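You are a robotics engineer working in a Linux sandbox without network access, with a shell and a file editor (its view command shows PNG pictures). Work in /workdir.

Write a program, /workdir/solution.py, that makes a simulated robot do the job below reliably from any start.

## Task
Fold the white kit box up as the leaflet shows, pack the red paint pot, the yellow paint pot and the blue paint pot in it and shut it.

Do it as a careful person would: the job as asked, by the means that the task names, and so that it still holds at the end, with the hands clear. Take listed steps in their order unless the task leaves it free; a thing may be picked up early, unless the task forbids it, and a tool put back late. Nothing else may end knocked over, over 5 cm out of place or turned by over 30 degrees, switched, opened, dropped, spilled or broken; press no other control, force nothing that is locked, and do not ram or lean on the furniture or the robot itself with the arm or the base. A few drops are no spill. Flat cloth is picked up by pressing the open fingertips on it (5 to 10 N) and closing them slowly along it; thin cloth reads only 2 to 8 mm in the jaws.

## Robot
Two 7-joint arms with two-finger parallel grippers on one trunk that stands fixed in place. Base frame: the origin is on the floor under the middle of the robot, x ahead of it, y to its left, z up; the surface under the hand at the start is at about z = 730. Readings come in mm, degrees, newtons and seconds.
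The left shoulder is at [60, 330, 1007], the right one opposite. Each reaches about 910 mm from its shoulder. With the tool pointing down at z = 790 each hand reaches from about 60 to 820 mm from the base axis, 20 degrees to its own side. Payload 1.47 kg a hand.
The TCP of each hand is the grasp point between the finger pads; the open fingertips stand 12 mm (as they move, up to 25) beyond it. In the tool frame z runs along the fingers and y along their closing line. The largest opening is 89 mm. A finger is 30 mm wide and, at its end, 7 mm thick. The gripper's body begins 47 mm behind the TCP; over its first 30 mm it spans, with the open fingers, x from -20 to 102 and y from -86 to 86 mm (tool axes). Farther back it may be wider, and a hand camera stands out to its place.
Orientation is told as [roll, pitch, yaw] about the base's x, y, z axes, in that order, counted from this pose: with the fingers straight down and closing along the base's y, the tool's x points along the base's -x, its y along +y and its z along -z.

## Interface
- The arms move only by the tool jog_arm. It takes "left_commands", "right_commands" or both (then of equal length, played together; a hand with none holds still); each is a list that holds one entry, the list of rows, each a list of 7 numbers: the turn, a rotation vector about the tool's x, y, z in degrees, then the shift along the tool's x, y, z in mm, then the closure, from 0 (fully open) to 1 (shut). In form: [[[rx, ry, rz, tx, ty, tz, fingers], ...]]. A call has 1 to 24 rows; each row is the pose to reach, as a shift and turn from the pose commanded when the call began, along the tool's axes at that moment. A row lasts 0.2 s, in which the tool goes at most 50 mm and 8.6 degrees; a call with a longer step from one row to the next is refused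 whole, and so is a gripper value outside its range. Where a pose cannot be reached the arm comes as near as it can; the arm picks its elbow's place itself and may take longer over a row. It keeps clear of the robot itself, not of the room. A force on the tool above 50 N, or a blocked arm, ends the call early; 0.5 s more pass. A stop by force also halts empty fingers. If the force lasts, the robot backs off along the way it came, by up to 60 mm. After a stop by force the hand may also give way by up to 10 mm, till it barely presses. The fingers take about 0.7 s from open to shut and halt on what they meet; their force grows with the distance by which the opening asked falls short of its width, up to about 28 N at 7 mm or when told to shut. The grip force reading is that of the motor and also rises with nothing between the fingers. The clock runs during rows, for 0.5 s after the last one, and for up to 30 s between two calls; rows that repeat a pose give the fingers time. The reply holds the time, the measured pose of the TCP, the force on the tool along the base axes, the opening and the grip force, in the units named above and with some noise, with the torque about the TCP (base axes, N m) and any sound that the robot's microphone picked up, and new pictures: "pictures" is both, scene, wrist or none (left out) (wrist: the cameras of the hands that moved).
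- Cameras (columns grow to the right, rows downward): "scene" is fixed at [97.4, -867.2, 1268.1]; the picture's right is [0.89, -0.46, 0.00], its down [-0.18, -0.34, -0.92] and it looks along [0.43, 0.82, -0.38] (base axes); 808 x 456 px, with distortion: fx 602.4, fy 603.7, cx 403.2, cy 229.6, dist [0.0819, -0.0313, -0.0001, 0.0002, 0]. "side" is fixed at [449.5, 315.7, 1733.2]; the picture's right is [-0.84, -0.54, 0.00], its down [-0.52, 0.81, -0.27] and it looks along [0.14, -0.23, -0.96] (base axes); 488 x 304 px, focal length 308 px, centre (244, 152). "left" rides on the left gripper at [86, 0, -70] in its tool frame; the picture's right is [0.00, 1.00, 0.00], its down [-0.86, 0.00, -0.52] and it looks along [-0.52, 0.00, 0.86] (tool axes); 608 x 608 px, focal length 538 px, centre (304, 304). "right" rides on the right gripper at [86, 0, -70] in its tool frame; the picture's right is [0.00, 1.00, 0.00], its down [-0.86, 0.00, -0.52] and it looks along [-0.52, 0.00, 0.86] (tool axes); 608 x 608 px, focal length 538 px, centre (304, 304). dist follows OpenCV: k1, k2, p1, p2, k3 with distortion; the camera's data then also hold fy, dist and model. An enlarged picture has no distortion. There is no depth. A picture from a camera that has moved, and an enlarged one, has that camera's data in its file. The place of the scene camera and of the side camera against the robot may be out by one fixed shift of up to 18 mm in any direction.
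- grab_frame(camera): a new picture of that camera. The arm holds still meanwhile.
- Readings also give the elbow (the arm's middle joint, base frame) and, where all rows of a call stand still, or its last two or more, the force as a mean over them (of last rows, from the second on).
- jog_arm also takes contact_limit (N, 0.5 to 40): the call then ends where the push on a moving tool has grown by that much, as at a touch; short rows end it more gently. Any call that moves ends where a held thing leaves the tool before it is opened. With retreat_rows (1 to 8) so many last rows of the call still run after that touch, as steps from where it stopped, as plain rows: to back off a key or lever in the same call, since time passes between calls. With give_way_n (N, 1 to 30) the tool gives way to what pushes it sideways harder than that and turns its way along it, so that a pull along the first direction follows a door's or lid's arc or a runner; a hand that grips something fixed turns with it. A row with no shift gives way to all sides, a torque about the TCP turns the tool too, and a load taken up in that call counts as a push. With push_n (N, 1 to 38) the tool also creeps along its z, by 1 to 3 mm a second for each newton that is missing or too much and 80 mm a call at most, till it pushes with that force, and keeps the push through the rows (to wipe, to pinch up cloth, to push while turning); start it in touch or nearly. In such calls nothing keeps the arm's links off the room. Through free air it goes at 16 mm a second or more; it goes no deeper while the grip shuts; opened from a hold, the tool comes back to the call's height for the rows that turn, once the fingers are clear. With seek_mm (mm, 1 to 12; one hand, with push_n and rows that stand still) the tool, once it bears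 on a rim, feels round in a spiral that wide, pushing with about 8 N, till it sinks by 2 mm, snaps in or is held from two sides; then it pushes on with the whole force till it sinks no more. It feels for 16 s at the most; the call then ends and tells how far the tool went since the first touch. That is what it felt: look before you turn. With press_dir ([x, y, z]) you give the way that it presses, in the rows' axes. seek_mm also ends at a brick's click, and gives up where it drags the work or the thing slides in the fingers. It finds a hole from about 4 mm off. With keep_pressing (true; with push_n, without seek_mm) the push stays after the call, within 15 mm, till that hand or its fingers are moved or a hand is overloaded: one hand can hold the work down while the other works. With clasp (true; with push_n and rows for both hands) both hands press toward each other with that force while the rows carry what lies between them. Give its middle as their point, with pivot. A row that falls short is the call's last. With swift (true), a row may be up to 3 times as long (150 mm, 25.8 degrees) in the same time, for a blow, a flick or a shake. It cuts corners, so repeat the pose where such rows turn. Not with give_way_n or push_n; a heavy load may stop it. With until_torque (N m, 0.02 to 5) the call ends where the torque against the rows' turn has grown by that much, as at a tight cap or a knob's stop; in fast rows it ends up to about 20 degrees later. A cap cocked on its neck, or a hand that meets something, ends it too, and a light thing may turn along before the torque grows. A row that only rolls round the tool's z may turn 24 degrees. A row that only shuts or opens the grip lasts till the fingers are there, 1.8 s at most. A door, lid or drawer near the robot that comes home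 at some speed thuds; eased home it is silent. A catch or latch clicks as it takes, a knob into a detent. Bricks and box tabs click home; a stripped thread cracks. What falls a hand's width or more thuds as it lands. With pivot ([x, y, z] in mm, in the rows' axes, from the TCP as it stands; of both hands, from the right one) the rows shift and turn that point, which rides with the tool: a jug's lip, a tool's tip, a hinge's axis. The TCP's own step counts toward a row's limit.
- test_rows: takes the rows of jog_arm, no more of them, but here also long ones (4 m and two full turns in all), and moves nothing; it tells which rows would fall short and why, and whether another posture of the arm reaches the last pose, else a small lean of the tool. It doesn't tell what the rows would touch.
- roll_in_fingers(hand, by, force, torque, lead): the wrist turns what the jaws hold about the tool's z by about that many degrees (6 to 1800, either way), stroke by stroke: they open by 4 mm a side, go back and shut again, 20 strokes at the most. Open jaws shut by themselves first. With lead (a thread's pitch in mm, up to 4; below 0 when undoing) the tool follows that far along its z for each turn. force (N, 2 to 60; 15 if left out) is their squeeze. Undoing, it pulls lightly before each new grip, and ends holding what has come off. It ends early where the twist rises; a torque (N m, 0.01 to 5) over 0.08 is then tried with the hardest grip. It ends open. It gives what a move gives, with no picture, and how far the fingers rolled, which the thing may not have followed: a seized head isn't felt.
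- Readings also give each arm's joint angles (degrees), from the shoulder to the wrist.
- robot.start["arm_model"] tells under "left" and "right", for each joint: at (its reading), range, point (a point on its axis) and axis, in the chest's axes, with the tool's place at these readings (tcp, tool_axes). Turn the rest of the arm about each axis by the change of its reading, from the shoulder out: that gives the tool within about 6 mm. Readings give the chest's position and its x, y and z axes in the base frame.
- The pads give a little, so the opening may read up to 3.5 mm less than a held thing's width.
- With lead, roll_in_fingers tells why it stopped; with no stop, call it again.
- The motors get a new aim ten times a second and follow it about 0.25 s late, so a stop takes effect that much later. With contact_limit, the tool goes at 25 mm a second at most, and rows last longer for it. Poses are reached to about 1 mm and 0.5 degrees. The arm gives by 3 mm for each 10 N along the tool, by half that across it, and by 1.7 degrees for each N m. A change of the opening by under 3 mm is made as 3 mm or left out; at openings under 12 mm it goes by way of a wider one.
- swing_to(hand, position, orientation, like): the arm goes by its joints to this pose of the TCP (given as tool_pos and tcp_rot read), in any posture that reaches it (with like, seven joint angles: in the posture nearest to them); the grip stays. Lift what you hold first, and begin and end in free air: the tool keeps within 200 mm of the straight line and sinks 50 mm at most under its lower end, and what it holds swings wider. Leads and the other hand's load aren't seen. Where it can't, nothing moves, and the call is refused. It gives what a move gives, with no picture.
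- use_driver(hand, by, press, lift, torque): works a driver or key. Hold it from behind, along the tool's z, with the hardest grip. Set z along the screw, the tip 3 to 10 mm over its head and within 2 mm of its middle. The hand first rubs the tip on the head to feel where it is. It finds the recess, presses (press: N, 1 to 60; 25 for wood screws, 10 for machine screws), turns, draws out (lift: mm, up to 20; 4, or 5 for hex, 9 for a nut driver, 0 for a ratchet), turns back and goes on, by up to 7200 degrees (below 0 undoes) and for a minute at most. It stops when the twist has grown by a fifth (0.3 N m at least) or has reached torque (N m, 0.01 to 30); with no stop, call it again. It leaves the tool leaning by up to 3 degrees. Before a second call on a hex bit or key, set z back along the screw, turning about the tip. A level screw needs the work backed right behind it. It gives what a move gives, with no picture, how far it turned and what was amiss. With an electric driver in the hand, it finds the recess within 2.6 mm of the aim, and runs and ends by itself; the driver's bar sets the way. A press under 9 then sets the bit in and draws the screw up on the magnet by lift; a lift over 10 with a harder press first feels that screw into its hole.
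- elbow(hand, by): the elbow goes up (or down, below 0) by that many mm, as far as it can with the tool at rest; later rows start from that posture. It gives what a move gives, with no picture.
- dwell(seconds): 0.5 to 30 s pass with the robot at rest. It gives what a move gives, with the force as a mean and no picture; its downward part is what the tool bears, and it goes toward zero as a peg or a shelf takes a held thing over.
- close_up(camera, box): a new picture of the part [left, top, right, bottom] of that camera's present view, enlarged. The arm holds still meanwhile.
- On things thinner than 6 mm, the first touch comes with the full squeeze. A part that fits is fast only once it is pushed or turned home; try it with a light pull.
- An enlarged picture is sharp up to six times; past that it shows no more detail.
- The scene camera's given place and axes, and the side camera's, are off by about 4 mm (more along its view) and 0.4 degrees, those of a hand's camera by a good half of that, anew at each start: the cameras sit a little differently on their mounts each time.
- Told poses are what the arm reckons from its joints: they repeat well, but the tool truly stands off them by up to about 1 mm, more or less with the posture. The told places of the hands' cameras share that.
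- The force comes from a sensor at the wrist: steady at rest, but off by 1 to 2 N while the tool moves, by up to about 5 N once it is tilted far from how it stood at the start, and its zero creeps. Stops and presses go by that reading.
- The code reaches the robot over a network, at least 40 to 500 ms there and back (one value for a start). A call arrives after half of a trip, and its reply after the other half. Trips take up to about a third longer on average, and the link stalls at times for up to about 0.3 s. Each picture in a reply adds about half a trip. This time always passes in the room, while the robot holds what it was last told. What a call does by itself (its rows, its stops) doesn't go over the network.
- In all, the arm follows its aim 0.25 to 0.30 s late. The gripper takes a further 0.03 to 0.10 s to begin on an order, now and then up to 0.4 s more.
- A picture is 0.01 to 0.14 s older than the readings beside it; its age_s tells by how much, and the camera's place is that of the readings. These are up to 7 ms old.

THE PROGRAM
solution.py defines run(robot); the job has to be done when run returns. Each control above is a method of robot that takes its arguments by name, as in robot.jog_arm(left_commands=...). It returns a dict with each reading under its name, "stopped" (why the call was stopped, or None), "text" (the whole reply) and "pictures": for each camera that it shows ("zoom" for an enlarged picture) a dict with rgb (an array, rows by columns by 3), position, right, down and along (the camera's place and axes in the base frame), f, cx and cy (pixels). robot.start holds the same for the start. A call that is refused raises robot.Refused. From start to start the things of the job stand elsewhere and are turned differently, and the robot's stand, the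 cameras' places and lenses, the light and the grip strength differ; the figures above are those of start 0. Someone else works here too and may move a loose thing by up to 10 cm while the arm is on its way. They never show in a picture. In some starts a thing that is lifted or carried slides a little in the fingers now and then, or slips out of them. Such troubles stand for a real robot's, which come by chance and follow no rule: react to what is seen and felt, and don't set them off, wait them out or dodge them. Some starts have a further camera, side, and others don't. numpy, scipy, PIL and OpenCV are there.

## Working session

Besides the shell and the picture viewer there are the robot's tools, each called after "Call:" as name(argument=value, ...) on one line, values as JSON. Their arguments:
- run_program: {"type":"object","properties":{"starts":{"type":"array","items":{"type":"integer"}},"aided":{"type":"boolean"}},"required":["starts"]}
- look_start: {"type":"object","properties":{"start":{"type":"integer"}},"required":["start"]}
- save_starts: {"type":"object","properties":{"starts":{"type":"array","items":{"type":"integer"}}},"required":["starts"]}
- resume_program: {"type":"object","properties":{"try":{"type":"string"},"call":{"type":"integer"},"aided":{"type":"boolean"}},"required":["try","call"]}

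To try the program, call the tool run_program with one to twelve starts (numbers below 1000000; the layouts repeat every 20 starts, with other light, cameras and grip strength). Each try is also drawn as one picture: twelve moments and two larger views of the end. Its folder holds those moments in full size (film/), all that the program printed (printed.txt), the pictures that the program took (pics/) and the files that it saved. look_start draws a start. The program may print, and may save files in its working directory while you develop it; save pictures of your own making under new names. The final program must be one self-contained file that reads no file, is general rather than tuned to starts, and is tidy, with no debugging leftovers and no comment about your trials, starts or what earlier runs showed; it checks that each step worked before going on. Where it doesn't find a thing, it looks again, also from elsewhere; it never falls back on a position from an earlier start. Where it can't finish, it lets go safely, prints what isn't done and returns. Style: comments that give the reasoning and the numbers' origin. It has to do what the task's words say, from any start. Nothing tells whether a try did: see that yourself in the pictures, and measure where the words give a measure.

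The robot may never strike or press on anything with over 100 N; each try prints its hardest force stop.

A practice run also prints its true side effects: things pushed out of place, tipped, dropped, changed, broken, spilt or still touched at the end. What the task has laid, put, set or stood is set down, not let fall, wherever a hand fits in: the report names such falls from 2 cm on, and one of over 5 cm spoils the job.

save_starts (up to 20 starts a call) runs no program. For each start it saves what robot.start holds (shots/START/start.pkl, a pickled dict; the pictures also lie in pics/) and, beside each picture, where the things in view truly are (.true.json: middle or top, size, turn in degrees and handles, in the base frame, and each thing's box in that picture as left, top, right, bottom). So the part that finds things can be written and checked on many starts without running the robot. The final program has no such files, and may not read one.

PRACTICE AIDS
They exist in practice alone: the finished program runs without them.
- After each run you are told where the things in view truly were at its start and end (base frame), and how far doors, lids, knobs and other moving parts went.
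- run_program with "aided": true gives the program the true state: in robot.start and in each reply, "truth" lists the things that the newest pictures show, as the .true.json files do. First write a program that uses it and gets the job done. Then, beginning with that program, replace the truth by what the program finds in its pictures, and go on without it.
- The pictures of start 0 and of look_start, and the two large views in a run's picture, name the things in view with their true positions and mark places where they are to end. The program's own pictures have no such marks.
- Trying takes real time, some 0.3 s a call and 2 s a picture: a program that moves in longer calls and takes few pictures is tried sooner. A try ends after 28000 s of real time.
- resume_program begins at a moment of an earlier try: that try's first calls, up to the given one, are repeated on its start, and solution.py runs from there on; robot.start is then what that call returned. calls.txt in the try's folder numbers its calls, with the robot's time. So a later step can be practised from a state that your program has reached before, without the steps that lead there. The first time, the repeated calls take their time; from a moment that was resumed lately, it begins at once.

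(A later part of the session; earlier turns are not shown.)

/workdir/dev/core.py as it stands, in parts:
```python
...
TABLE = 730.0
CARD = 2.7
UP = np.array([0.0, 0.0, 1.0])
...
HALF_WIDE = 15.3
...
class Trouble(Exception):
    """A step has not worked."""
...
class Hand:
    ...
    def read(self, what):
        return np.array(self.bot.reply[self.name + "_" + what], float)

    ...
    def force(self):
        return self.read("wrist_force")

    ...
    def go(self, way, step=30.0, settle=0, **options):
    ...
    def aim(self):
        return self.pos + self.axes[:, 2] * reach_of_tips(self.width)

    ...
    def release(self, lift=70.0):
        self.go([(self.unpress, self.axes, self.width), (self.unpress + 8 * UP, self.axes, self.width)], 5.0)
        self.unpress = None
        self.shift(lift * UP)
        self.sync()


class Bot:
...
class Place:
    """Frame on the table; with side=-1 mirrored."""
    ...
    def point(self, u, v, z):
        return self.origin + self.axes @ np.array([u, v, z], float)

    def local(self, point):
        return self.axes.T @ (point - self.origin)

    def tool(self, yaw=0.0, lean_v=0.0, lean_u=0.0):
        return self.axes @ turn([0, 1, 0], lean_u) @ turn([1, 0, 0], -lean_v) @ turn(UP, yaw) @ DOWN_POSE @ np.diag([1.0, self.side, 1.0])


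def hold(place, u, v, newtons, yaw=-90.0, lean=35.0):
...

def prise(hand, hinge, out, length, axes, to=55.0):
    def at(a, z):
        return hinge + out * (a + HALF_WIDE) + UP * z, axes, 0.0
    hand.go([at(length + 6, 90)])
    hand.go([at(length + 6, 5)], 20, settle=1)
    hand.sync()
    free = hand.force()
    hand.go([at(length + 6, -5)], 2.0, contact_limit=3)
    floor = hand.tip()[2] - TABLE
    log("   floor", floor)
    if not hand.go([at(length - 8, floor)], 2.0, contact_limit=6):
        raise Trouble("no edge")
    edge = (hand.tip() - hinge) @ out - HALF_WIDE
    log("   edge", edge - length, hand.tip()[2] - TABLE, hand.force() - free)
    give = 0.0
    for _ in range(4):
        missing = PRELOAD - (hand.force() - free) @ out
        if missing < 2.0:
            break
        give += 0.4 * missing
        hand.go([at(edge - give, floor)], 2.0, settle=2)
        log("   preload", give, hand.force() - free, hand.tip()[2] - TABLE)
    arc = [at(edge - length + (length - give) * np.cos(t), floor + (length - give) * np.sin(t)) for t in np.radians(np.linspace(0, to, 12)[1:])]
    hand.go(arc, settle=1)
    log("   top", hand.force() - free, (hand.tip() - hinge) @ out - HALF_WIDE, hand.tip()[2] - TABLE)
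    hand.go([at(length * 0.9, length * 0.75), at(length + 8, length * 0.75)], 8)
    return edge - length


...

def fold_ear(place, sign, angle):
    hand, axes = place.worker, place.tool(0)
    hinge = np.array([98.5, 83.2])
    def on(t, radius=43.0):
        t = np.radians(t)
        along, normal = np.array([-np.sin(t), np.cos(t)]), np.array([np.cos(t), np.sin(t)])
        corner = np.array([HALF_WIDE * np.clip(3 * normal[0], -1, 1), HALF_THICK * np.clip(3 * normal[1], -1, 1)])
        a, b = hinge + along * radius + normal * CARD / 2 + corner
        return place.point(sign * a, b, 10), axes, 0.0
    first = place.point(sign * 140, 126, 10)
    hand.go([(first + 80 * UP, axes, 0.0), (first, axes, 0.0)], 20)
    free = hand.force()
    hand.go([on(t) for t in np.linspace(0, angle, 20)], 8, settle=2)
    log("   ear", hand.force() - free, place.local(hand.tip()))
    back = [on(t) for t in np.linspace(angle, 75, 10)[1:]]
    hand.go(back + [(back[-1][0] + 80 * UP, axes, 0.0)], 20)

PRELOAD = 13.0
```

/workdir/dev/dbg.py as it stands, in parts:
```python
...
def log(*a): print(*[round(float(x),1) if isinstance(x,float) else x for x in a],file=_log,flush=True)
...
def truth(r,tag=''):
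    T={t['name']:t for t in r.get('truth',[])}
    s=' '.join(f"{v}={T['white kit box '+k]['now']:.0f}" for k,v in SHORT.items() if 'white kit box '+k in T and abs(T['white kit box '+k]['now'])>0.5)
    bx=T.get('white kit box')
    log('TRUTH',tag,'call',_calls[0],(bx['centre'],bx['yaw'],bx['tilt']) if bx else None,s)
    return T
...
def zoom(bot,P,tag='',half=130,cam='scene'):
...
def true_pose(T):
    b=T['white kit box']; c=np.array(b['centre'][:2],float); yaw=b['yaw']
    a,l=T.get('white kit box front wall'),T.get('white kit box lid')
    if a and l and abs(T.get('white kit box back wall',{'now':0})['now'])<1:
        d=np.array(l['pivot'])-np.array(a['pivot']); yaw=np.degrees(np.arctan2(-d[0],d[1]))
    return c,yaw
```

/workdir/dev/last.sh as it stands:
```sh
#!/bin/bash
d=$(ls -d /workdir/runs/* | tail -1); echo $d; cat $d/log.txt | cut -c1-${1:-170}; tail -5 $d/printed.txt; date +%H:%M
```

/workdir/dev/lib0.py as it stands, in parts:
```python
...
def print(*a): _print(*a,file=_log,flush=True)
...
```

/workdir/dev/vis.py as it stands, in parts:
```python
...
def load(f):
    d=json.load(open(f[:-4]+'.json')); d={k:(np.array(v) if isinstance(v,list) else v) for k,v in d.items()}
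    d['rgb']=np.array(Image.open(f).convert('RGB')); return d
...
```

```bash
/workdir/dev/last.sh
```

```text
/workdir/runs/014_start11
TRUTH  call 0 ([514.0, 169.0, 731.0], 4.0, 0) 
   floor 0.1 [ 0.  -0.1  0.2]
   press [ 0.  -0.2  0.7]
   press [-5.3 -3.4 22.2]
   press [-4.2 -1.3 28.3]
   press [-3.5 -1.8 31.1]
   press [-2.4 -0.9 31.7]
   press [-0.5  0.5 30.6]
2.0 [ 0.2  0.  -0.1] 2.2 0.4 [-1.   0.8 30.2] [-34.8 -45.   11.3]
0.0 [1.5 0.1 0.2] 0.4 0.2 [-1.3  1.1 30.2] [-34.8 -45.   11.3]
-2.0 [ 5.4  0.2 -0.1] 0.5 1.0 [-1.2  0.8 30.6] [-34.8 -45.   11.3]
-4.0 [ 6.8  0.1 -0.9] 0.1 2.6 [-1.3  0.8 30.7] [-34.9 -45.   11.3]
-6.0 [ 9.   1.3 -0.5] -1.1 3.3 [-2.3  0.5 31.1] [-35.2 -45.   11.2]
-8.0 [10.1  2.1 -0.7] -2.0 3.6 [-2.8  0.1 31.4] [-35.5 -45.   11.2]
-10.0 [10.4  3.4 -0.3] -3.4 3.8 [-3.6 -0.3 31.7] [-35.9 -45.1  11.3]
-12.0 [13.   4.3 -0.7] -4.2 4.1 [-4.5 -0.9 32.5] [-36.4 -45.1  11.3]
TRUTH push call 20 ([511.0, 170.0, 731.0], 5.0, 0) RS=4
3.0 [12.8  4.5 -1.1] -4.6 6.3 [-4.7 -0.9 32.5] [-36.5 -45.1  11.3]
6.0 [11.8  4.  -1.3] -5.5 8.0 [-4.9 -1.1 32.6] [-36.4 -44.8  11.3]
9.0 [11.4  4.8 -1.6] -5.5 8.9 [-5.1 -1.2 32.6] [-36.5 -44.8  11.3]
TRUTH lift call 24 ([511.0, 170.0, 731.0], 5.0, 0) RS=9
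12.0 [11.7  4.7 -1.6] -6.2 11.5 [-5.3 -1.  32.7] [-36.5 -44.9  11.3]
16.0 [11.4  4.6 -1.6] -6.7 13.7 [-5.5 -1.1 32.7] [-36.6 -44.9  11.3]
20.0 [11.4  4.7 -1.5] -7.7 16.9 [-5.5 -1.3 32.6] [-36.6 -44.9  11.3]
TRUTH lift call 28 ([510.0, 170.0, 731.0], 5.0, 0) RS=18
25.0 [ 0.2  0.1 -0.3] -16.4 17.8 [-5.  -1.3 32.4] [-36.7 -45.   11.3]
30.0 [ 0.1  0.  -0.5] -17.8 20.8 [-4.7 -1.2 32.4] [-36.6 -45.   11.3]
40.0 [ 0.1  0.  -0.3] -21.8 26.7 [-4.9 -1.2 32.3] [-36.6 -44.9  11.3]
50.0 [ 0.1  0.1 -0.3] -27.2 31.9 [-4.9 -1.1 32.1] [-36.6 -44.9  11.3]
TRUTH lift call 33 ([510.0, 170.0, 731.0], 6.0, 0) RS=4
14:23
```

```bash
cd /workdir
python3 - <<'EOF'
import re
s=open('/workdir/dev/core.py').read()
i=s.index('def prise('); j=s.index('def fold_ear(')
new='''def raise_flap(hand, hinge, out, length, axes, angle, radius):
    across = np.cross(UP, out)
    def at(a, z, bias=0.0):
        return hinge + out * (a + HALF_WIDE) + UP * z + bias, axes, 0.0
    def where():
        tip = hand.tip() - hinge
        return tip @ out - HALF_WIDE, tip[2]
    hand.go([at(length + 7, 40), at(length + 7, 5)], 20)
    free = hand.force()
    hand.go([at(length + 7, -2.5)], 4)
    floor = where()[1]
    log("   floor", floor, hand.force() - free)
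    edge = length
    for preload in (14, 10, 12, 16, 18):
        # approach
        a = edge + 3
        bias = np.zeros(3)
        for _ in range(8):
            felt = hand.force() - free
            missing = preload - felt @ out
            if missing < 1.5:
                break
            a -= min(5.0, 0.5 * missing)
            bias = bias + across * np.clip(0.4 * (felt @ across), -2, 2)
            hand.go([at(a, floor - 0.3, bias)], 3.0)
            log("   preload", a - length, hand.force() - free, np.array(where()) - [length, 0])
        else:
            raise Trouble("no edge")
        now, z = where()
        begin = np.arcsin(max(0.0, z - floor) / length)
        shift = now - length * np.cos(begin)
        bias = hand.aim() - hand.tip()
        edge = length + shift
        def arc(t, share=1.0):
            return at(shift + length * np.cos(t), floor + length * np.sin(t), bias * share)
        held = True
        for end, share0, share1 in ((np.radians(30), 1.0, 1.0), (np.radians(60), 1.0, 0.6)):
            hand.go([arc(t, s) for t, s in zip(np.linspace(begin, end, 7)[1:], np.linspace(share0, share1, 7)[1:])])
            begin = end
            felt = hand.force() - free
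            log("   arc", np.degrees(end), felt, np.array(where()))
            if felt @ out < 1.5:
                held = False
                break
        if held:
            break
        hand.go([at(edge + 9, where()[1] + 3), at(edge + 9, 4), at(edge + 7, floor - 0.3)], 15)
    else:
        raise Trouble("flap slips")
    half = CARD / 2
    def on(t):
        t = np.radians(t)
        if t < np.pi / 2:
            return at(shift + length * np.cos(t) + half * np.sin(t), radius)
        return at(shift + radius * np.cos(t) + half * np.sin(t), half + radius * np.sin(t) - half * np.cos(t))
    hand.go([on(t) for t in (70, 80, 90)])
    log("   upright", hand.force() - free, shift)
    hand.go([on(t) for t in np.linspace(90, angle, 7)[1:]], settle=1)
    log("   folded", hand.force() - free, np.array(where()))
    hand.go([on(t) for t in np.linspace(angle, 60, 6)[1:]] + [at(shift + length * 0.6, 90)], 25)


'''
s=s[:i]+new+s[j:]
s=s.replace("\nPRELOAD = 13.0\n","")
open('/workdir/dev/core.py','w').write(s)
EOF
cat > dev/e.py <<'EOF'
def run(robot):
    bot=Bot(robot)
    c,yaw=true_pose(truth(robot.start))
    try:
        P=Place(bot,c,yaw)
        for sign in (1,-1):
            P.worker.go([(P.point(sign*165,30,90),P.tool(0),0.0)],40)
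            hold(P,-sign*35,-35,32)
            hinge,out=P.point(sign*96.5,30,0),sign*P.axes[:,0]
            raise_flap(P.worker,hinge,out,53,P.tool(0),140,42)
            P.holder.release()
            c,yaw=true_pose(zoom(bot,P.point(0,0,30),'folded'))
            P=Place(bot,c,yaw)
            P.worker.go([(P.point(0,150,130),P.tool(0),0.0)],40)
    except Trouble as e:
        log('TROUBLE',e)
EOF
cat > dev/last.sh <<'EOF'
#!/bin/bash
# usage: last.sh [n runs] [cut]
for d in $(ls -d /workdir/runs/* | tail -${1:-1}); do echo "== $d"; cat $d/log.txt | grep -v "${3:-@@@}" | cut -c1-${2:-170}; tail -5 $d/printed.txt; done; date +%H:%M
EOF
cat dev/dbg.py dev/core.py dev/e.py > solution.py
```

```text
(no output)
```

Call:
run_program(starts=[11,13,2], aided=true)

```text
start 11: the program ran to its end; ended at 93 s after 62 calls; force stops 0; side effects: kit box is still touched; picture: runs/015_start11/film.png
truly, at the start (base frame, mm): white kit box middle [514.0, 169.0, 731.0], turned 4.0 degrees; red paint pot middle [410.0, -97.0, 744.0], turned -21.0 degrees; white kit box inside top [514.0, 171.0, 733.0], turned 4.0 degrees; yellow paint pot middle [524.0, -170.0, 744.0], turned 107.0 degrees; blue paint pot middle [613.0, -211.0, 744.0], turned -79.0 degrees; white kit box left side middle [391.0, 161.0, 731.0], turned to 0.0 degrees (shut 90.0, open 0.0); white kit box inner wall middle [525.0, -3.0, 731.0], turned to -0.0 degrees (shut 90.0, open 0.0); white kit box left front ear middle [399.0, 49.0, 731.0], turned to -0.0 degrees (shut 90.0, open 0.0); white kit box left back ear middle [384.0, 274.0, 731.0], turned to 0.0 degrees (shut 90.0, open 0.0); white kit box front wall middle [521.0, 56.0, 731.0], turned to -0.0 degrees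 (shut 90.0, open 0.0); white kit box back wall middle [507.0, 282.0, 731.0], turned to -0.0 degrees (shut 90.0, open 0.0); white kit box wall top middle [523.0, 26.0, 731.0], turned to -0.0 degrees (shut 90.0, open 0.0); white kit box right side middle [637.0, 177.0, 731.0], turned to 0.0 degrees (shut 90.0, open 0.0); white kit box left lid wing middle [387.0, 386.0, 731.0], turned to 0.0 degrees (shut 90.0, open 0.0); white kit box right front ear middle [644.0, 65.0, 731.0], turned to -0.0 degrees (shut 90.0, open 0.0); white kit box right back ear middle [630.0, 289.0, 731.0], turned to 0.0 degrees (shut 90.0, open 0.0)
truly, at the end (base frame, mm): white kit box middle [513.0, 170.0, 731.0], turned 4.0 degrees; red paint pot middle [410.0, -97.0, 744.0], turned -21.0 degrees; white kit box inside top [513.0, 172.0, 733.0], turned 4.0 degrees; yellow paint pot middle [524.0, -170.0, 744.0], turned 107.0 degrees; blue paint pot middle [613.0, -211.0, 744.0], turned -79.0 degrees; white kit box left side middle [391.0, 161.0, 732.0], turned to 0.0 degrees (shut 90.0, open 0.0); white kit box front wall middle [522.0, 57.0, 732.0], turned to 0.0 degrees (shut 90.0, open 0.0); white kit box right side middle [619.0, 178.0, 756.0], turned to 68.9 degrees (shut 90.0, open 0.0); white kit box right front ear middle [628.0, 66.0, 756.0], turned to -1.2 degrees (shut 90.0, open 0.0); white kit box left back ear middle [382.0, 273.0, 732.0], turned to 0.0 degrees (shut 90.0, open 0.0); white kit box wall top middle [524.0, 27.0, 732.0], turned to -0.0 degrees (shut 90.0, open 0.0); white kit box inner wall middle [527.0, -2.0, 732.0], turned to -0.0 degrees (shut 90.0, open 0.0); white kit box left front ear middle [399.0, 48.0, 732.0], turned to 0.0 degrees (shut 90.0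, open 0.0); white kit box back wall middle [505.0, 283.0, 731.0], turned to 0.0 degrees (shut 90.0, open 0.0); white kit box right back ear middle [611.0, 291.0, 756.0], turned to -1.2 degrees (shut 90.0, open 0.0); white kit box left lid wing middle [384.0, 385.0, 732.0], turned to 0.0 degrees (shut 90.0, open 0.0)
truly, parts that move: white kit box left side turns from 90 (shut) to 0 (open) degrees: 0 at the start, 0 to 0 on the way, 0 at the end; white kit box inner wall turns from 90 (shut) to 0 (open) degrees: -0 at the start, -0 to -0 on the way, -0 at the end; white kit box left front ear turns from 90 (shut) to 0 (open) degrees: -0 at the start, -0 to -0 on the way, 0 at the end; white kit box left back ear turns from 90 (shut) to 0 (open) degrees: 0 at the start, 0 to 0 on the way, 0 at the end; white kit box front wall turns from 90 (shut) to 0 (open) degrees: -0 at the start, -0 to -0 on the way, 0 at the end; white kit box back wall turns from 90 (shut) to 0 (open) degrees: -0 at the start, -0 to -0 on the way, 0 at the end; white kit box wall top turns from 90 (shut) to 0 (open) degrees: -0 at the start, -0 to -0 on the way, -0 at the end; white kit box right side turns from 90 (shut) to 0 (open) degrees: 0 at the start, 0 to 135.2 on the way, 68.9 at the end

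start 13: the program ran to its end; ended at 85 s after 53 calls; force stops 0; side effects: none; picture: runs/015_start13/film.png
truly, at the start (base frame, mm): white kit box middle [438.0, 122.0, 731.0], turned -11.0 degrees; red paint pot middle [655.0, -100.0, 744.0], turned -19.0 degrees; white kit box inside top [438.0, 124.0, 733.0], turned -11.0 degrees; yellow paint pot middle [509.0, -224.0, 744.0], turned 86.0 degrees; blue paint pot middle [657.0, -233.0, 744.0], turned 76.0 degrees; white kit box back wall middle [459.0, 233.0, 731.0], turned to -0.0 degrees (shut 90.0, open 0.0); white kit box left side middle [317.0, 145.0, 731.0], turned to -0.0 degrees (shut 90.0, open 0.0); white kit box right side middle [559.0, 99.0, 731.0], turned to 0.0 degrees (shut 90.0, open 0.0); white kit box front wall middle [416.0, 11.0, 731.0], turned to -0.0 degrees (shut 90.0, open 0.0); white kit box left back ear middle [338.0, 256.0, 731.0], turned to 0.0 degrees (shut 90.0, open 0.0); white kit box right back ear middle [580.0, 209.0, 731.0], turned to 0.0 degrees (shut 90.0, open 0.0); white kit box wall top middle [410.0, -19.0, 731.0], turned to -0.0 degrees (shut 90.0, open 0.0); white kit box left front ear middle [296.0, 35.0, 731.0], turned to -0.0 degrees (shut 90.0, open 0.0); white kit box right front ear middle [537.0, -12.0, 731.0], turned to -0.0 degrees (shut 90.0, open 0.0); white kit box lid middle [480.0, 339.0, 731.0], turned to 0.0 degrees (shut 90.0, open 0.0); white kit box inner wall middle [405.0, -47.0, 731.0], turned to -0.0 degrees (shut 90.0, open 0.0)
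truly, at the end (base frame, mm): white kit box middle [438.0, 123.0, 732.0], turned -11.0 degrees; red paint pot middle [655.0, -100.0, 744.0], turned -19.0 degrees; white kit box inside top [438.0, 125.0, 733.0], turned -11.0 degrees; yellow paint pot middle [509.0, -224.0, 744.0], turned 86.0 degrees; blue paint pot middle [657.0, -233.0, 744.0], turned 76.0 degrees; white kit box right side middle [542.0, 103.0, 757.0], turned to 69.7 degrees (shut 90.0, open 0.0); white kit box right front ear middle [521.0, -7.0, 756.0], turned to -1.0 degrees (shut 90.0, open 0.0); white kit box front wall middle [417.0, 12.0, 732.0], turned to 0.0 degrees (shut 90.0, open 0.0); white kit box wall top middle [411.0, -18.0, 732.0], turned to -0.0 degrees (shut 90.0, open 0.0); white kit box back wall middle [459.0, 234.0, 732.0], turned to -0.0 degrees (shut 90.0, open 0.0); white kit box inner wall middle [406.0, -46.0, 732.0], turned to -0.0 degrees (shut 90.0, open 0.0); white kit box lid middle [479.0, 340.0, 731.0], turned to 0.0 degrees (shut 90.0, open 0.0); white kit box right back ear middle [563.0, 214.0, 756.0], turned to -1.0 degrees (shut 90.0, open 0.0); white kit box left side middle [334.0, 143.0, 756.0], turned to 69.5 degrees (shut 90.0, open 0.0); white kit box left back ear middle [354.0, 253.0, 756.0], turned to -1.0 degrees (shut 90.0, open 0.0); white kit box left front ear middle [313.0, 32.0, 756.0], turned to -1.0 degrees (shut 90.0, open 0.0)
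truly, parts that move: white kit box back wall turns from 90 (shut) to 0 (open) degrees: -0 at the start, -0 to 0.1 on the way, -0 at the end; white kit box left side turns from 90 (shut) to 0 (open) degrees: -0 at the start, -0.1 to 136.8 on the way, 69.5 at the end; white kit box right side turns from 90 (shut) to 0 (open) degrees: 0 at the start, 0 to 136 on the way, 69.7 at the end; white kit box front wall turns from 90 (shut) to 0 (open) degrees: -0 at the start, -0 to -0 on the way, 0 at the end; white kit box left back ear turns from 90 (shut) to 0 (open) degrees: 0 at the start, -3.9 to 0.1 on the way, -1 at the end; white kit box right back ear turns from 90 (shut) to 0 (open) degrees: 0 at the start, -2.6 to 0 on the way, -1 at the end; white kit box wall top turns from 90 (shut) to 0 (open) degrees: -0 at the start, -0 to -0 on the way, -0 at the end; white kit box left front ear turns from 90 (shut) to 0 (open) degrees: -0 at the start, -3.9 to -0 on the way, -1 at the end

start 2: the program ran to its end; ended at 124 s after 74 calls; force stops 0; side effects: kit box is still touched; picture: runs/015_start2/film.png
truly, at the start (base frame, mm): white kit box middle [459.0, 167.0, 731.0], turned -9.0 degrees; red paint pot middle [435.0, -197.0, 744.0], turned -122.0 degrees; white kit box inside top [459.0, 169.0, 733.0], turned -9.0 degrees; yellow paint pot middle [438.0, -99.0, 744.0], turned 18.0 degrees; blue paint pot middle [522.0, -193.0, 744.0], turned 121.0 degrees; white kit box back wall middle [476.0, 279.0, 731.0], turned to -0.0 degrees (shut 90.0, open 0.0); white kit box left back ear middle [354.0, 297.0, 731.0], turned to 0.0 degrees (shut 90.0, open 0.0); white kit box left side middle [337.0, 186.0, 731.0], turned to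 0.0 degrees (shut 90.0, open 0.0); white kit box lid middle [492.0, 386.0, 731.0], turned to 0.0 degrees (shut 90.0, open 0.0); white kit box right back ear middle [598.0, 260.0, 731.0], turned to 0.0 degrees (shut 90.0, open 0.0); white kit box right side middle [581.0, 149.0, 731.0], turned to 0.0 degrees (shut 90.0, open 0.0); white kit box left lid wing middle [381.0, 406.0, 731.0], turned to 0.0 degrees (shut 90.0, open 0.0); white kit box front wall middle [442.0, 55.0, 731.0], turned to -0.0 degrees (shut 90.0, open 0.0); white kit box left front ear middle [321.0, 74.0, 731.0], turned to -0.0 degrees (shut 90.0, open 0.0); white kit box wall top middle [438.0, 26.0, 731.0], turned to -0.0 degrees (shut 90.0, open 0.0); white kit box right lid wing middle [604.0, 372.0, 731.0], turned to 0.0 degrees (shut 90.0, open 0.0)
truly, at the end (base frame, mm): white kit box middle [461.0, 171.0, 731.0], turned -9.0 degrees; red paint pot middle [435.0, -197.0, 744.0], turned -122.0 degrees; white kit box inside top [462.0, 173.0, 733.0], turned -9.0 degrees; yellow paint pot middle [438.0, -99.0, 744.0], turned 18.0 degrees; blue paint pot middle [522.0, -193.0, 744.0], turned 121.0 degrees; white kit box left side middle [340.0, 191.0, 732.0], turned to 0.7 degrees (shut 90.0, open 0.0); white kit box front wall middle [444.0, 59.0, 732.0], turned to 0.0 degrees (shut 90.0, open 0.0); white kit box right side middle [566.0, 155.0, 756.0], turned to 69.7 degrees (shut 90.0, open 0.0); white kit box right front ear middle [549.0, 43.0, 756.0], turned to -1.0 degrees (shut 90.0, open 0.0); white kit box wall top middle [439.0, 30.0, 732.0], turned to -0.0 degrees (shut 90.0, open 0.0); white kit box left back ear middle [358.0, 302.0, 732.0], turned to 0.1 degrees (shut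 90.0, open 0.0); white kit box inner wall middle [434.0, 1.0, 732.0], turned to -0.0 degrees (shut 90.0, open 0.0); white kit box left front ear middle [322.0, 80.0, 732.0], turned to 0.0 degrees (shut 90.0, open 0.0); white kit box back wall middle [479.0, 283.0, 731.0], turned to 0.0 degrees (shut 90.0, open 0.0); white kit box right back ear middle [584.0, 266.0, 756.0], turned to -1.0 degrees (shut 90.0, open 0.0); white kit box left lid wing middle [386.0, 411.0, 732.0], turned to 0.0 degrees (shut 90.0, open 0.0)
truly, parts that move: white kit box back wall turns from 90 (shut) to 0 (open) degrees: -0 at the start, -0 to -0 on the way, 0 at the end; white kit box left back ear turns from 90 (shut) to 0 (open) degrees: 0 at the start, 0 to 0.1 on the way, 0.1 at the end; white kit box left side turns from 90 (shut) to 0 (open) degrees: 0 at the start, 0 to 0.7 on the way, 0.7 at the end; white kit box lid turns from 90 (shut) to 0 (open) degrees: 0 at the start, 0 to 0 on the way, -0 at the end; white kit box right back ear turns from 90 (shut) to 0 (open) degrees: 0 at the start, -2.4 to 0 on the way, -1 at the end; white kit box right side turns from 90 (shut) to 0 (open) degrees: 0 at the start, 0 to 135.9 on the way, 69.7 at the end; white kit box left lid wing turns from 90 (shut) to 0 (open) degrees: 0 at the start, 0 to 0 on the way, 0 at the end; white kit box front wall turns from 90 (shut) to 0 (open) degrees: -0 at the start, -0 to -0 on the way, 0 at the end
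```

```bash
/workdir/dev/last.sh 3 170 press
```

```text
== /workdir/runs/015_start11
TRUTH  call 0 ([514.0, 169.0, 731.0], 4.0, 0) 
   floor 0.1 [-1.2  0.   2.9]
   preload -2.0 [4.1 0.3 0.1] [0.5 0.9]
   preload -6.9 [10.8  0.6 -0.8] [-0.4  2.8]
   preload -8.5 [12.6  1.9 -0.7] [-1.4  3.7]
   arc 30.0 [10.6  4.1  1.1] [44.7 27. ]
   arc 60.0 [0.1 0.  0. ] [21.4 44.3]
   preload -3.3 [1.7 0.4 0.1] [-2.9  0.7]
   preload -7.4 [6.3 0.1 0.9] [-3.4  3.3]
   preload -9.3 [ 8.1 -0.1  1.4] [-4.1  4.7]
   preload -10.2 [9.6 0.4 2.1] [-4.2  5. ]
   arc 30.0 [ 5.8  0.5 -0.7] [38.9 22.7]
   arc 60.0 [ 3.6  0.2 -1.2] [20.3 43. ]
   upright [4.  0.4 1.2] -4.0
   folded [3.4 0.1 4.1] [-31.8  33.5]
TRUTH folded call 29 ([513.0, 170.0, 731.0], 4.0, 0) RS=69 RBE=-1 RFE=-1
   floor -2.0 [-0.1  0.  -0.1]
   preload -2.0 [-15.1  -1.7   7.6] [ 6.5 -1.7]
   arc 30.0 [-0.1 -0.2 -0.3] [43.8 24.8]
   preload 4.5 [-5.1 -1.4  1.7] [ 6.6 -1.7]
   preload 2.1 [-8.8 -1.2  3. ] [ 6.5 -2.1]
   arc 30.0 [-0.3 -0.1 -0.1] [47.6 25.1]
   preload 4.5 [-5.1 -1.9  1.2] [ 6.6 -1.7]
   preload 1.1 [-12.   -0.9   5.9] [ 6.4 -1.6]
   arc 30.0 [-0.1 -0.1 -0.1] [46.4 24.3]
   preload 4.4 [-4.6 -0.4  0.7] [ 6.5 -2.2]
   preload -0.6 [-13.6  -2.4   6.5] [ 6.3 -2.1]
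   preload -1.7 [-16.1  -2.4   8. ] [ 6.3 -2. ]
   arc 30.0 [-0.2 -0.1  0.1] [44.1 25. ]
   preload 4.3 [-5.   0.1  1.9] [ 6.7 -1.5]
   preload -0.7 [-15.1  -4.    6.7] [ 6.5 -1.4]
   preload -2.0 [-16.2  -0.7   7.7] [ 6.6 -1.8]
   preload -2.9 [-18.3  -2.1   9.1] [ 6.5 -1.8]
   arc 30.0 [-0.2 -0.1  0. ] [42.5 24.6]
TROUBLE flap slips
== /workdir/runs/015_start13
TRUTH  call 0 ([438.0, 122.0, 731.0], -11.0, 0) 
   floor 0.3 [-2.4  1.1  5.4]
   preload -2.0 [ 3.8 -1.   0. ] [-0.7  0.8]
   preload -7.0 [10.5 -1.9 -0.1] [-1.3  3.5]
   preload -8.7 [11.7 -1.1 -0.2] [-1.8  4.3]
   preload -9.8 [12.8 -1.   0. ] [-2.6  4.1]
   arc 30.0 [12.3  0.8  2.2] [43.5 27.7]
   arc 60.0 [0.  0.2 0.2] [19.5 44.7]
   preload -4.5 [1.  0.3 0.2] [-4.6  1.1]
   preload -9.0 [ 5.8 -1.5  1.8] [-5.5  3.7]
   preload -11.1 [ 8.6 -2.4  2.8] [-5.7  4.4]
   arc 30.0 [ 3.8 -2.2 -1. ] [36.1 23.6]
   arc 60.0 [ 2.9 -0.3 -1.2] [18.5 43.5]
   upright [3.5 0.2 2.3] -5.5
   folded [ 5.7 -1.1  2.6] [-33.2  33.5]
TRUTH folded call 28 ([436.0, 123.0, 731.0], -10.0, 0) RS=70 RBE=-1 RFE=-1
   floor -2.1 [ 0.2 -0.2  0.2]
   preload -2.0 [-2.6 -0.7 -0.2] [-0.8 -2.6]
   preload -7.0 [-11.8   2.2   3.4] [-1.  -3.2]
   preload -8.0 [-12.2   2.2   3.6] [-1.3 -3.2]
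   preload -8.8 [-13.5   4.2   5.4] [-1.5 -3.2]
   arc 30.0 [-11.4   5.8   1. ] [44.6 22.2]
   arc 60.0 [-4.4  0.8 -0.1] [22.3 43.9]
   upright [-3.4 -0.5  0.4] -1.5
   folded [-4.6  0.7  4.7] [-32.   30.4]
TRUTH folded call 52 ([438.0, 123.0, 732.0], -11.0, 0) LS=70 RS=70 LBE=-1 LFE=-1 RBE=-1 RFE=-1
== /workdir/runs/015_start2
TRUTH  call 0 ([459.0, 167.0, 731.0], -9.0, 0) 
   floor -0.4 [ 1.  -0.4 -0.4]
   preload -2.0 [ 5.1  0.2 -1.9] [-0.7  1.4]
   preload -6.5 [10.7 -1.3 -2.4] [-1.3  3.1]
   preload -8.1 [12.6 -0.3 -2.7] [-2.4  3.6]
   arc 30.0 [ 1.   0.3 -1.9] [37.3 21.3]
   preload -3.4 [ 4.3 -0.3 -1.7] [-2.4 -0.4]
   preload -6.2 [ 8.7 -1.7 -2. ] [-2.4  0.5]
   arc 30.0 [ 1.3  0.3 -2. ] [38.6 24.9]
   preload -4.4 [ 4.5 -0.7 -1.8] [-2.9 -0.4]
   preload -8.1 [ 9.9 -1.6 -2.1] [-3.1  1. ]
   preload -9.1 [11.2 -1.3 -2.7] [-3.5  1.9]
   arc 30.0 [ 1.1  0.2 -2.2] [36.5 23.5]
   preload -5.5 [ 5.1 -0.8 -1.5] [-4.2 -0.3]
   preload -10.5 [12.7 -1.5 -2. ] [-4.8  1.8]
   preload -12.1 [13.7 -1.1 -1.7] [-5.7  2.2]
   preload -13.2 [14.2 -0.8 -1.9] [-6.   2.5]
   preload -14.2 [14.9 -0.8 -1.6] [-7.2  3.3]
   arc 30.0 [13.7  2.6 -0.1] [38.5 26.3]
   arc 60.0 [7.5 2.2 1.2] [18.5 45.4]
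   upright [ 4.  -0.2 -1.9] -7.0
   folded [ 7.  -0.4  0.5] [-36.1  31.2]
TRUTH folded call 39 ([455.0, 170.0, 731.0], -6.0, 0) RS=70 RBE=-1 RFE=-1
   floor -0.0 [-0.8  0.8  5.7]
   preload -2.0 [-1.2 -0.4  0.2] [-0.7  0.3]
   preload -7.0 [-9.5  0.8  5.7] [-0.8  0.2]
   preload -9.2 [-14.1   1.5   8.9] [-1.3  0.1]
   arc 30.0 [ 0.  -0.1  0.1] [37.7 26.9]
   preload -3.3 [-0.7  0.   0.1] [-2.5  0.1]
   preload -7.9 [-8.8 -1.6  4.6] [-2.7 -0.1]
   arc 30.0 [ 0.1 -0.2  0.2] [38.9 27.1]
   preload -4.7 [-2.1 -0.7  0.2] [-2.6  0.8]
   preload -9.7 [-12.1   1.5   5.9] [-2.6 -0. ]
   arc 30.0 [ 0.  -0.2  0.1] [37.5 27.2]
   preload -4.6 [-0.2 -0.4  0.3] [-3.5 -0. ]
   preload -9.6 [-9.6  0.6  6.7] [-3.6 -0. ]
   preload -12.8 [-15.8   0.5   9.8] [-3.9 -0.1]
   arc 30.0 [ 0.3 -0.1  0.2] [33.7 27.3]
   preload -5.9 [ 0.  -0.1  0.5] [-5.1  0.5]
   preload -10.9 [-8.7  0.4  4.1] [-5.5  0.2]
   preload -15.5 [-17.9   0.8  10.8] [-6. -0.]
   arc 30.0 [ 0.  -0.3  0.1] [31.6 27.4]
TROUBLE flap slips
14:30
```

```bash
cd /workdir; cat > dev/e.py <<'EOF'
def run(robot):
    bot=Bot(robot)
    c,yaw=true_pose(truth(robot.start))
    try:
        P=Place(bot,c,yaw)
        sign=-1
        hinge,out=P.point(sign*96.5,30,0),sign*P.axes[:,0]
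        hand=P.worker; axes=P.tool(0); length=53
        def at(a, z):
            return hinge + out * (a + HALF_WIDE) + UP * z, axes, 0.0
        hand.go([at(length + 6, 90)],40)
        hold(P,-sign*35,-35,32)
        hand.go([at(length + 6, 5)], 20, settle=1)
        free = hand.force()
        def st(tag): log(tag,hand.force()-free,(hand.tip() - hinge) @ out - HALF_WIDE-length,hand.tip()[2]-TABLE,hand.read('tcp_rot'),hand.read('moment')*10,P.holder.force(),P.local(P.holder.tip()))
        for a in (2,-2,-6,-9,-11):
            hand.go([at(length+a,-0.3)],2.0)
            st(a)
        zoom(bot,P.point(-150,30,5),'push',half=40)
        for z in (1,2,3,4,5,6,7,8,10,12,14):
            hand.go([at(length+a-z*z/106,z)],2.0)
            st(z)
            if z in (4,6,8,12): zoom(bot,P.point(-150,30,5),'lift',half=40)
    except Trouble as e:
        log('TROUBLE',e)
EOF
cat dev/dbg.py dev/core.py dev/e.py > solution.py
```

```text
(no output)
```

Call:
run_program(starts=[2], aided=true)

```text
start 2: the program ran to its end; ended at 40 s after 31 calls; force stops 0; side effects: kit box is still touched; kit box left side is still touched; picture: runs/016_start2/film.png
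truly, at the start (base frame, mm): white kit box middle [459.0, 167.0, 731.0], turned -9.0 degrees; red paint pot middle [435.0, -197.0, 744.0], turned -122.0 degrees; white kit box inside top [459.0, 169.0, 733.0], turned -9.0 degrees; yellow paint pot middle [438.0, -99.0, 744.0], turned 18.0 degrees; blue paint pot middle [522.0, -193.0, 744.0], turned 121.0 degrees; white kit box back wall middle [476.0, 279.0, 731.0], turned to -0.0 degrees (shut 90.0, open 0.0); white kit box left back ear middle [354.0, 297.0, 731.0], turned to 0.0 degrees (shut 90.0, open 0.0); white kit box left side middle [337.0, 186.0, 731.0], turned to 0.0 degrees (shut 90.0, open 0.0); white kit box lid middle [492.0, 386.0, 731.0], turned to 0.0 degrees (shut 90.0, open 0.0); white kit box right back ear middle [598.0, 260.0, 731.0], turned to 0.0 degrees (shut 90.0, open 0.0); white kit box right side middle [581.0, 149.0, 731.0], turned to 0.0 degrees (shut 90.0, open 0.0); white kit box left lid wing middle [381.0, 406.0, 731.0], turned to 0.0 degrees (shut 90.0, open 0.0); white kit box front wall middle [442.0, 55.0, 731.0], turned to -0.0 degrees (shut 90.0, open 0.0); white kit box left front ear middle [321.0, 74.0, 731.0], turned to -0.0 degrees (shut 90.0, open 0.0); white kit box wall top middle [438.0, 26.0, 731.0], turned to -0.0 degrees (shut 90.0, open 0.0); white kit box right lid wing middle [604.0, 372.0, 731.0], turned to 0.0 degrees (shut 90.0, open 0.0)
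truly, at the end (base frame, mm): white kit box middle [462.0, 167.0, 731.0], turned -9.0 degrees; red paint pot middle [435.0, -197.0, 744.0], turned -122.0 degrees; white kit box inside top [462.0, 169.0, 733.0], turned -9.0 degrees; yellow paint pot middle [438.0, -99.0, 744.0], turned 18.0 degrees; blue paint pot middle [522.0, -193.0, 744.0], turned 121.0 degrees; white kit box left side middle [341.0, 187.0, 737.0], turned to 11.2 degrees (shut 90.0, open 0.0); white kit box front wall middle [444.0, 55.0, 731.0], turned to 0.0 degrees (shut 90.0, open 0.0); white kit box left back ear middle [359.0, 298.0, 737.0], turned to 0.0 degrees (shut 90.0, open 0.0); white kit box wall top middle [439.0, 26.0, 732.0], turned to -0.0 degrees (shut 90.0, open 0.0); white kit box right side middle [583.0, 147.0, 731.0], turned to 0.0 degrees (shut 90.0, open 0.0); white kit box right front ear middle [565.0, 36.0, 731.0], turned to 0.0 degrees (shut 90.0, open 0.0); white kit box inner wall middle [434.0, -3.0, 732.0], turned to -0.0 degrees (shut 90.0, open 0.0); white kit box left front ear middle [323.0, 76.0, 737.0], turned to 0.0 degrees (shut 90.0, open 0.0); white kit box back wall middle [480.0, 279.0, 731.0], turned to 0.0 degrees (shut 90.0, open 0.0); white kit box right back ear middle [601.0, 258.0, 732.0], turned to 0.0 degrees (shut 90.0, open 0.0); white kit box left lid wing middle [387.0, 407.0, 732.0], turned to -0.0 degrees (shut 90.0, open 0.0)
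truly, parts that move: white kit box back wall turns from 90 (shut) to 0 (open) degrees: -0 at the start, -0 to -0 on the way, 0 at the end; white kit box left back ear turns from 90 (shut) to 0 (open) degrees: 0 at the start, 0 to 0 on the way, 0 at the end; white kit box left side turns from 90 (shut) to 0 (open) degrees: 0 at the start, 0 to 11.2 on the way, 11.2 at the end; white kit box lid turns from 90 (shut) to 0 (open) degrees: 0 at the start, 0 to 0 on the way, 0 at the end; white kit box right back ear turns from 90 (shut) to 0 (open) degrees: 0 at the start, 0 to 0 on the way, 0 at the end; white kit box right side turns from 90 (shut) to 0 (open) degrees: 0 at the start, 0 to 0 on the way, 0 at the end; white kit box left lid wing turns from 90 (shut) to 0 (open) degrees: 0 at the start, 0 to 0 on the way, -0 at the end; white kit box front wall turns from 90 (shut) to 0 (open) degrees: -0 at the start, -0 to -0 on the way, 0 at the end
```

```bash
/workdir/dev/last.sh 1 170 press
```

```text
== /workdir/runs/016_start2
TRUTH  call 0 ([459.0, 167.0, 731.0], -9.0, 0) 
2 [-0.3 -0.6  0.8] 2.3 -0.2 [ 0.1 -0.1 -8.6] [-0.1 -0.1  0.1] [-0.3  0.6 30.8] [ 35.8 -35.   11.7]
-2 [-2.1  1.4  0.4] -0.7 -0.0 [ 0.1  0.1 -8.5] [0.2 0.3 0.1] [-0.6  0.3 31.1] [ 35.8 -35.   11.7]
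-6 [-10.    0.6   4.6] -0.8 -0.0 [ 0.2  0.6 -8.8] [-0.3  1.4 -0.1] [-0.2  0.7 30.7] [ 35.9 -35.   11.7]
-9 [-13.6   1.1   7.3] -0.9 -0.2 [ 0.3  0.9 -8.8] [-0.2  2.  -0.1] [ 0.1  0.7 30.4] [ 36.  -34.9  11.7]
-11 [-16.3   2.5   9.4] -2.0 -0.1 [ 0.3  1.1 -8.8] [-0.1  2.   0. ] [ 1.   0.9 30. ] [ 36.7 -35.2  11.6]
TRUTH push call 16 ([461.0, 167.0, 731.0], -9.0, 0) 
1 [-13.    2.6   5.1] -2.1 -0.2 [ 0.4  1.  -8.7] [0.2 1.9 0. ] [ 0.9  0.2 31.5] [ 36.8 -35.3  11.6]
2 [-11.6   2.4   1.9] -2.2 -0.1 [ 0.4  1.1 -8.7] [0.2 2.  0. ] [ 0.9 -0.1 31.5] [ 36.8 -35.3  11.6]
3 [-10.7   2.1  -0.5] -2.4 0.1 [ 0.4  1.1 -8.7] [0.4 2.1 0.1] [ 1.   0.1 31.7] [ 36.9 -35.3  11.6]
4 [-10.9   2.5  -0.3] -2.7 1.3 [ 0.4  1.1 -8.8] [0.3 2.2 0.1] [ 1.2  0.1 31.6] [ 37.  -35.3  11.6]
TRUTH lift call 21 ([461.0, 167.0, 731.0], -9.0, 0) LS=2
5 [-10.5   2.6  -0.8] -2.9 1.3 [ 0.4  1.1 -8.7] [0.5 2.1 0.1] [ 1.5  0.1 31.5] [ 37.1 -35.4  11.6]
6 [-10.6   4.2  -0.8] -2.9 2.4 [ 0.5  1.2 -8.6] [0.7 2.3 0.3] [ 1.6  0.1 31.4] [ 37.2 -35.4  11.6]
TRUTH lift call 24 ([461.0, 167.0, 731.0], -9.0, 0) LS=3
7 [-10.6   4.1  -1. ] -2.8 3.3 [ 0.5  1.2 -8.6] [0.7 2.2 0.2] [ 1.5  0.1 31.5] [ 37.2 -35.4  11.6]
8 [-10.2   3.9  -1.2] -3.4 4.5 [ 0.5  1.2 -8.6] [0.7 2.5 0.3] [ 1.7  0.  31.3] [ 37.4 -35.4  11.7]
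TRUTH lift call 27 ([462.0, 167.0, 731.0], -9.0, 0) LS=5
10 [-10.3   4.   -1.4] -3.8 6.5 [ 0.5  1.2 -8.6] [0.9 2.5 0.4] [ 1.7  0.2 31.3] [ 37.5 -35.5  11.7]
12 [-10.3   3.8  -1.6] -4.1 8.2 [ 0.5  1.2 -8.5] [1.  2.7 0.3] [ 1.8  0.2 31.3] [ 37.6 -35.5  11.7]
TRUTH lift call 30 ([462.0, 167.0, 731.0], -9.0, 0) LS=9
14 [-10.3   3.9  -1.8] -4.3 10.4 [ 0.5  1.2 -8.5] [0.9 2.5 0.3] [ 2.1  0.1 31.3] [ 37.7 -35.5  11.7]
14:35
```

```bash
cd /workdir; cat dev/kin.py; python3 - <<'EOF'
import pickle
s=pickle.load(open('shots/0/start.pkl','rb'))
print(s.keys()); print(s['arm_model']['left'])
EOF
```

```text
import numpy as np,pickle
from scipy.spatial.transform import Rotation as Rot
S=pickle.load(open('/workdir/shots/0/start.pkl','rb'))
def fk(h,q,M=S['arm_model']):
    m=M[h]; R=np.eye(3); t=np.zeros(3); pts=[]; axs=[]
    for i in range(7):
        a=R@np.array(m['axis'][i]); p=R@np.array(m['point'][i])+t
        pts.append(p); axs.append(a)
        Q=Rot.from_rotvec(a/np.linalg.norm(a)*np.radians(q[i]-m['at'][i])).as_matrix()
        R=Q@R; t=Q@(t-p)+p
    o=np.array([0,0,1007.])
    return R@np.array(m['tcp'])+t+o, R@np.array(m['tool_axes']).T, np.array(pts)+o, np.array(axs)
if __name__=='__main__':
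    np.set_printoptions(precision=1,suppress=True)
    for h in ('left','right'):
        p,R,pts,ax=fk(h,np.zeros(7)); print(p,R,pts,ax,sep='\n')
    print(fk('right',[27.1, 27.0, -11.0, 120.2, 8.8, 33.8, -170.2])[0])
dict_keys(['stopped', 'text', 'time', 'left_tool_pos', 'left_tcp_rot', 'left_wrist_force', 'left_moment', 'left_width', 'left_finger_force', 'left_joint angles', 'left_elbow', 'right_tool_pos', 'right_tcp_rot', 'right_wrist_force', 'right_moment', 'right_width', 'right_finger_force', 'right_joint angles', 'right_elbow', 'chest position', 'chest axes', 'pictures', 'arm_model'])
{'at': [86.95, -29.62, -66.81, 126.04, -29.08, 69.28, -145.7], 'range': [[-175.0, 175.0], [-116.0, 118.0], [-175.0, 175.0], [-3.0, 181.0], [-175.0, 175.0], [-95.0, 178.0], [-175.0, 175.0]], 'point': [[60.0, 330.0, 0.0], [60.0, 330.0, 0.0], [52.3, 474.6, 254.7], [101.4, 459.2, 264.9], [407.0, 296.2, 207.0], [407.0, 296.2, 207.0], [469.8, 253.4, 110.0]], 'axis': [[0.0, 0.0, -1.0], [0.9986, 0.0532, 0.0], [0.0263, -0.4936, -0.8693], [0.3507, 0.8189, -0.4544], [-0.7724, 0.5273, 0.3541], [0.5638, 0.8259, 0.0002], [0.0002, -0.0004, 1.0]], 'slides': [False, False, False, False, False, False, False], 'tcp': [469.8, 253.5, -39.8], 'tool_axes': [[-1.0, 0.0004, 0.0002], [0.0004, 1.0, 0.0004], [-0.0002, 0.0004, -1.0]]}
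```

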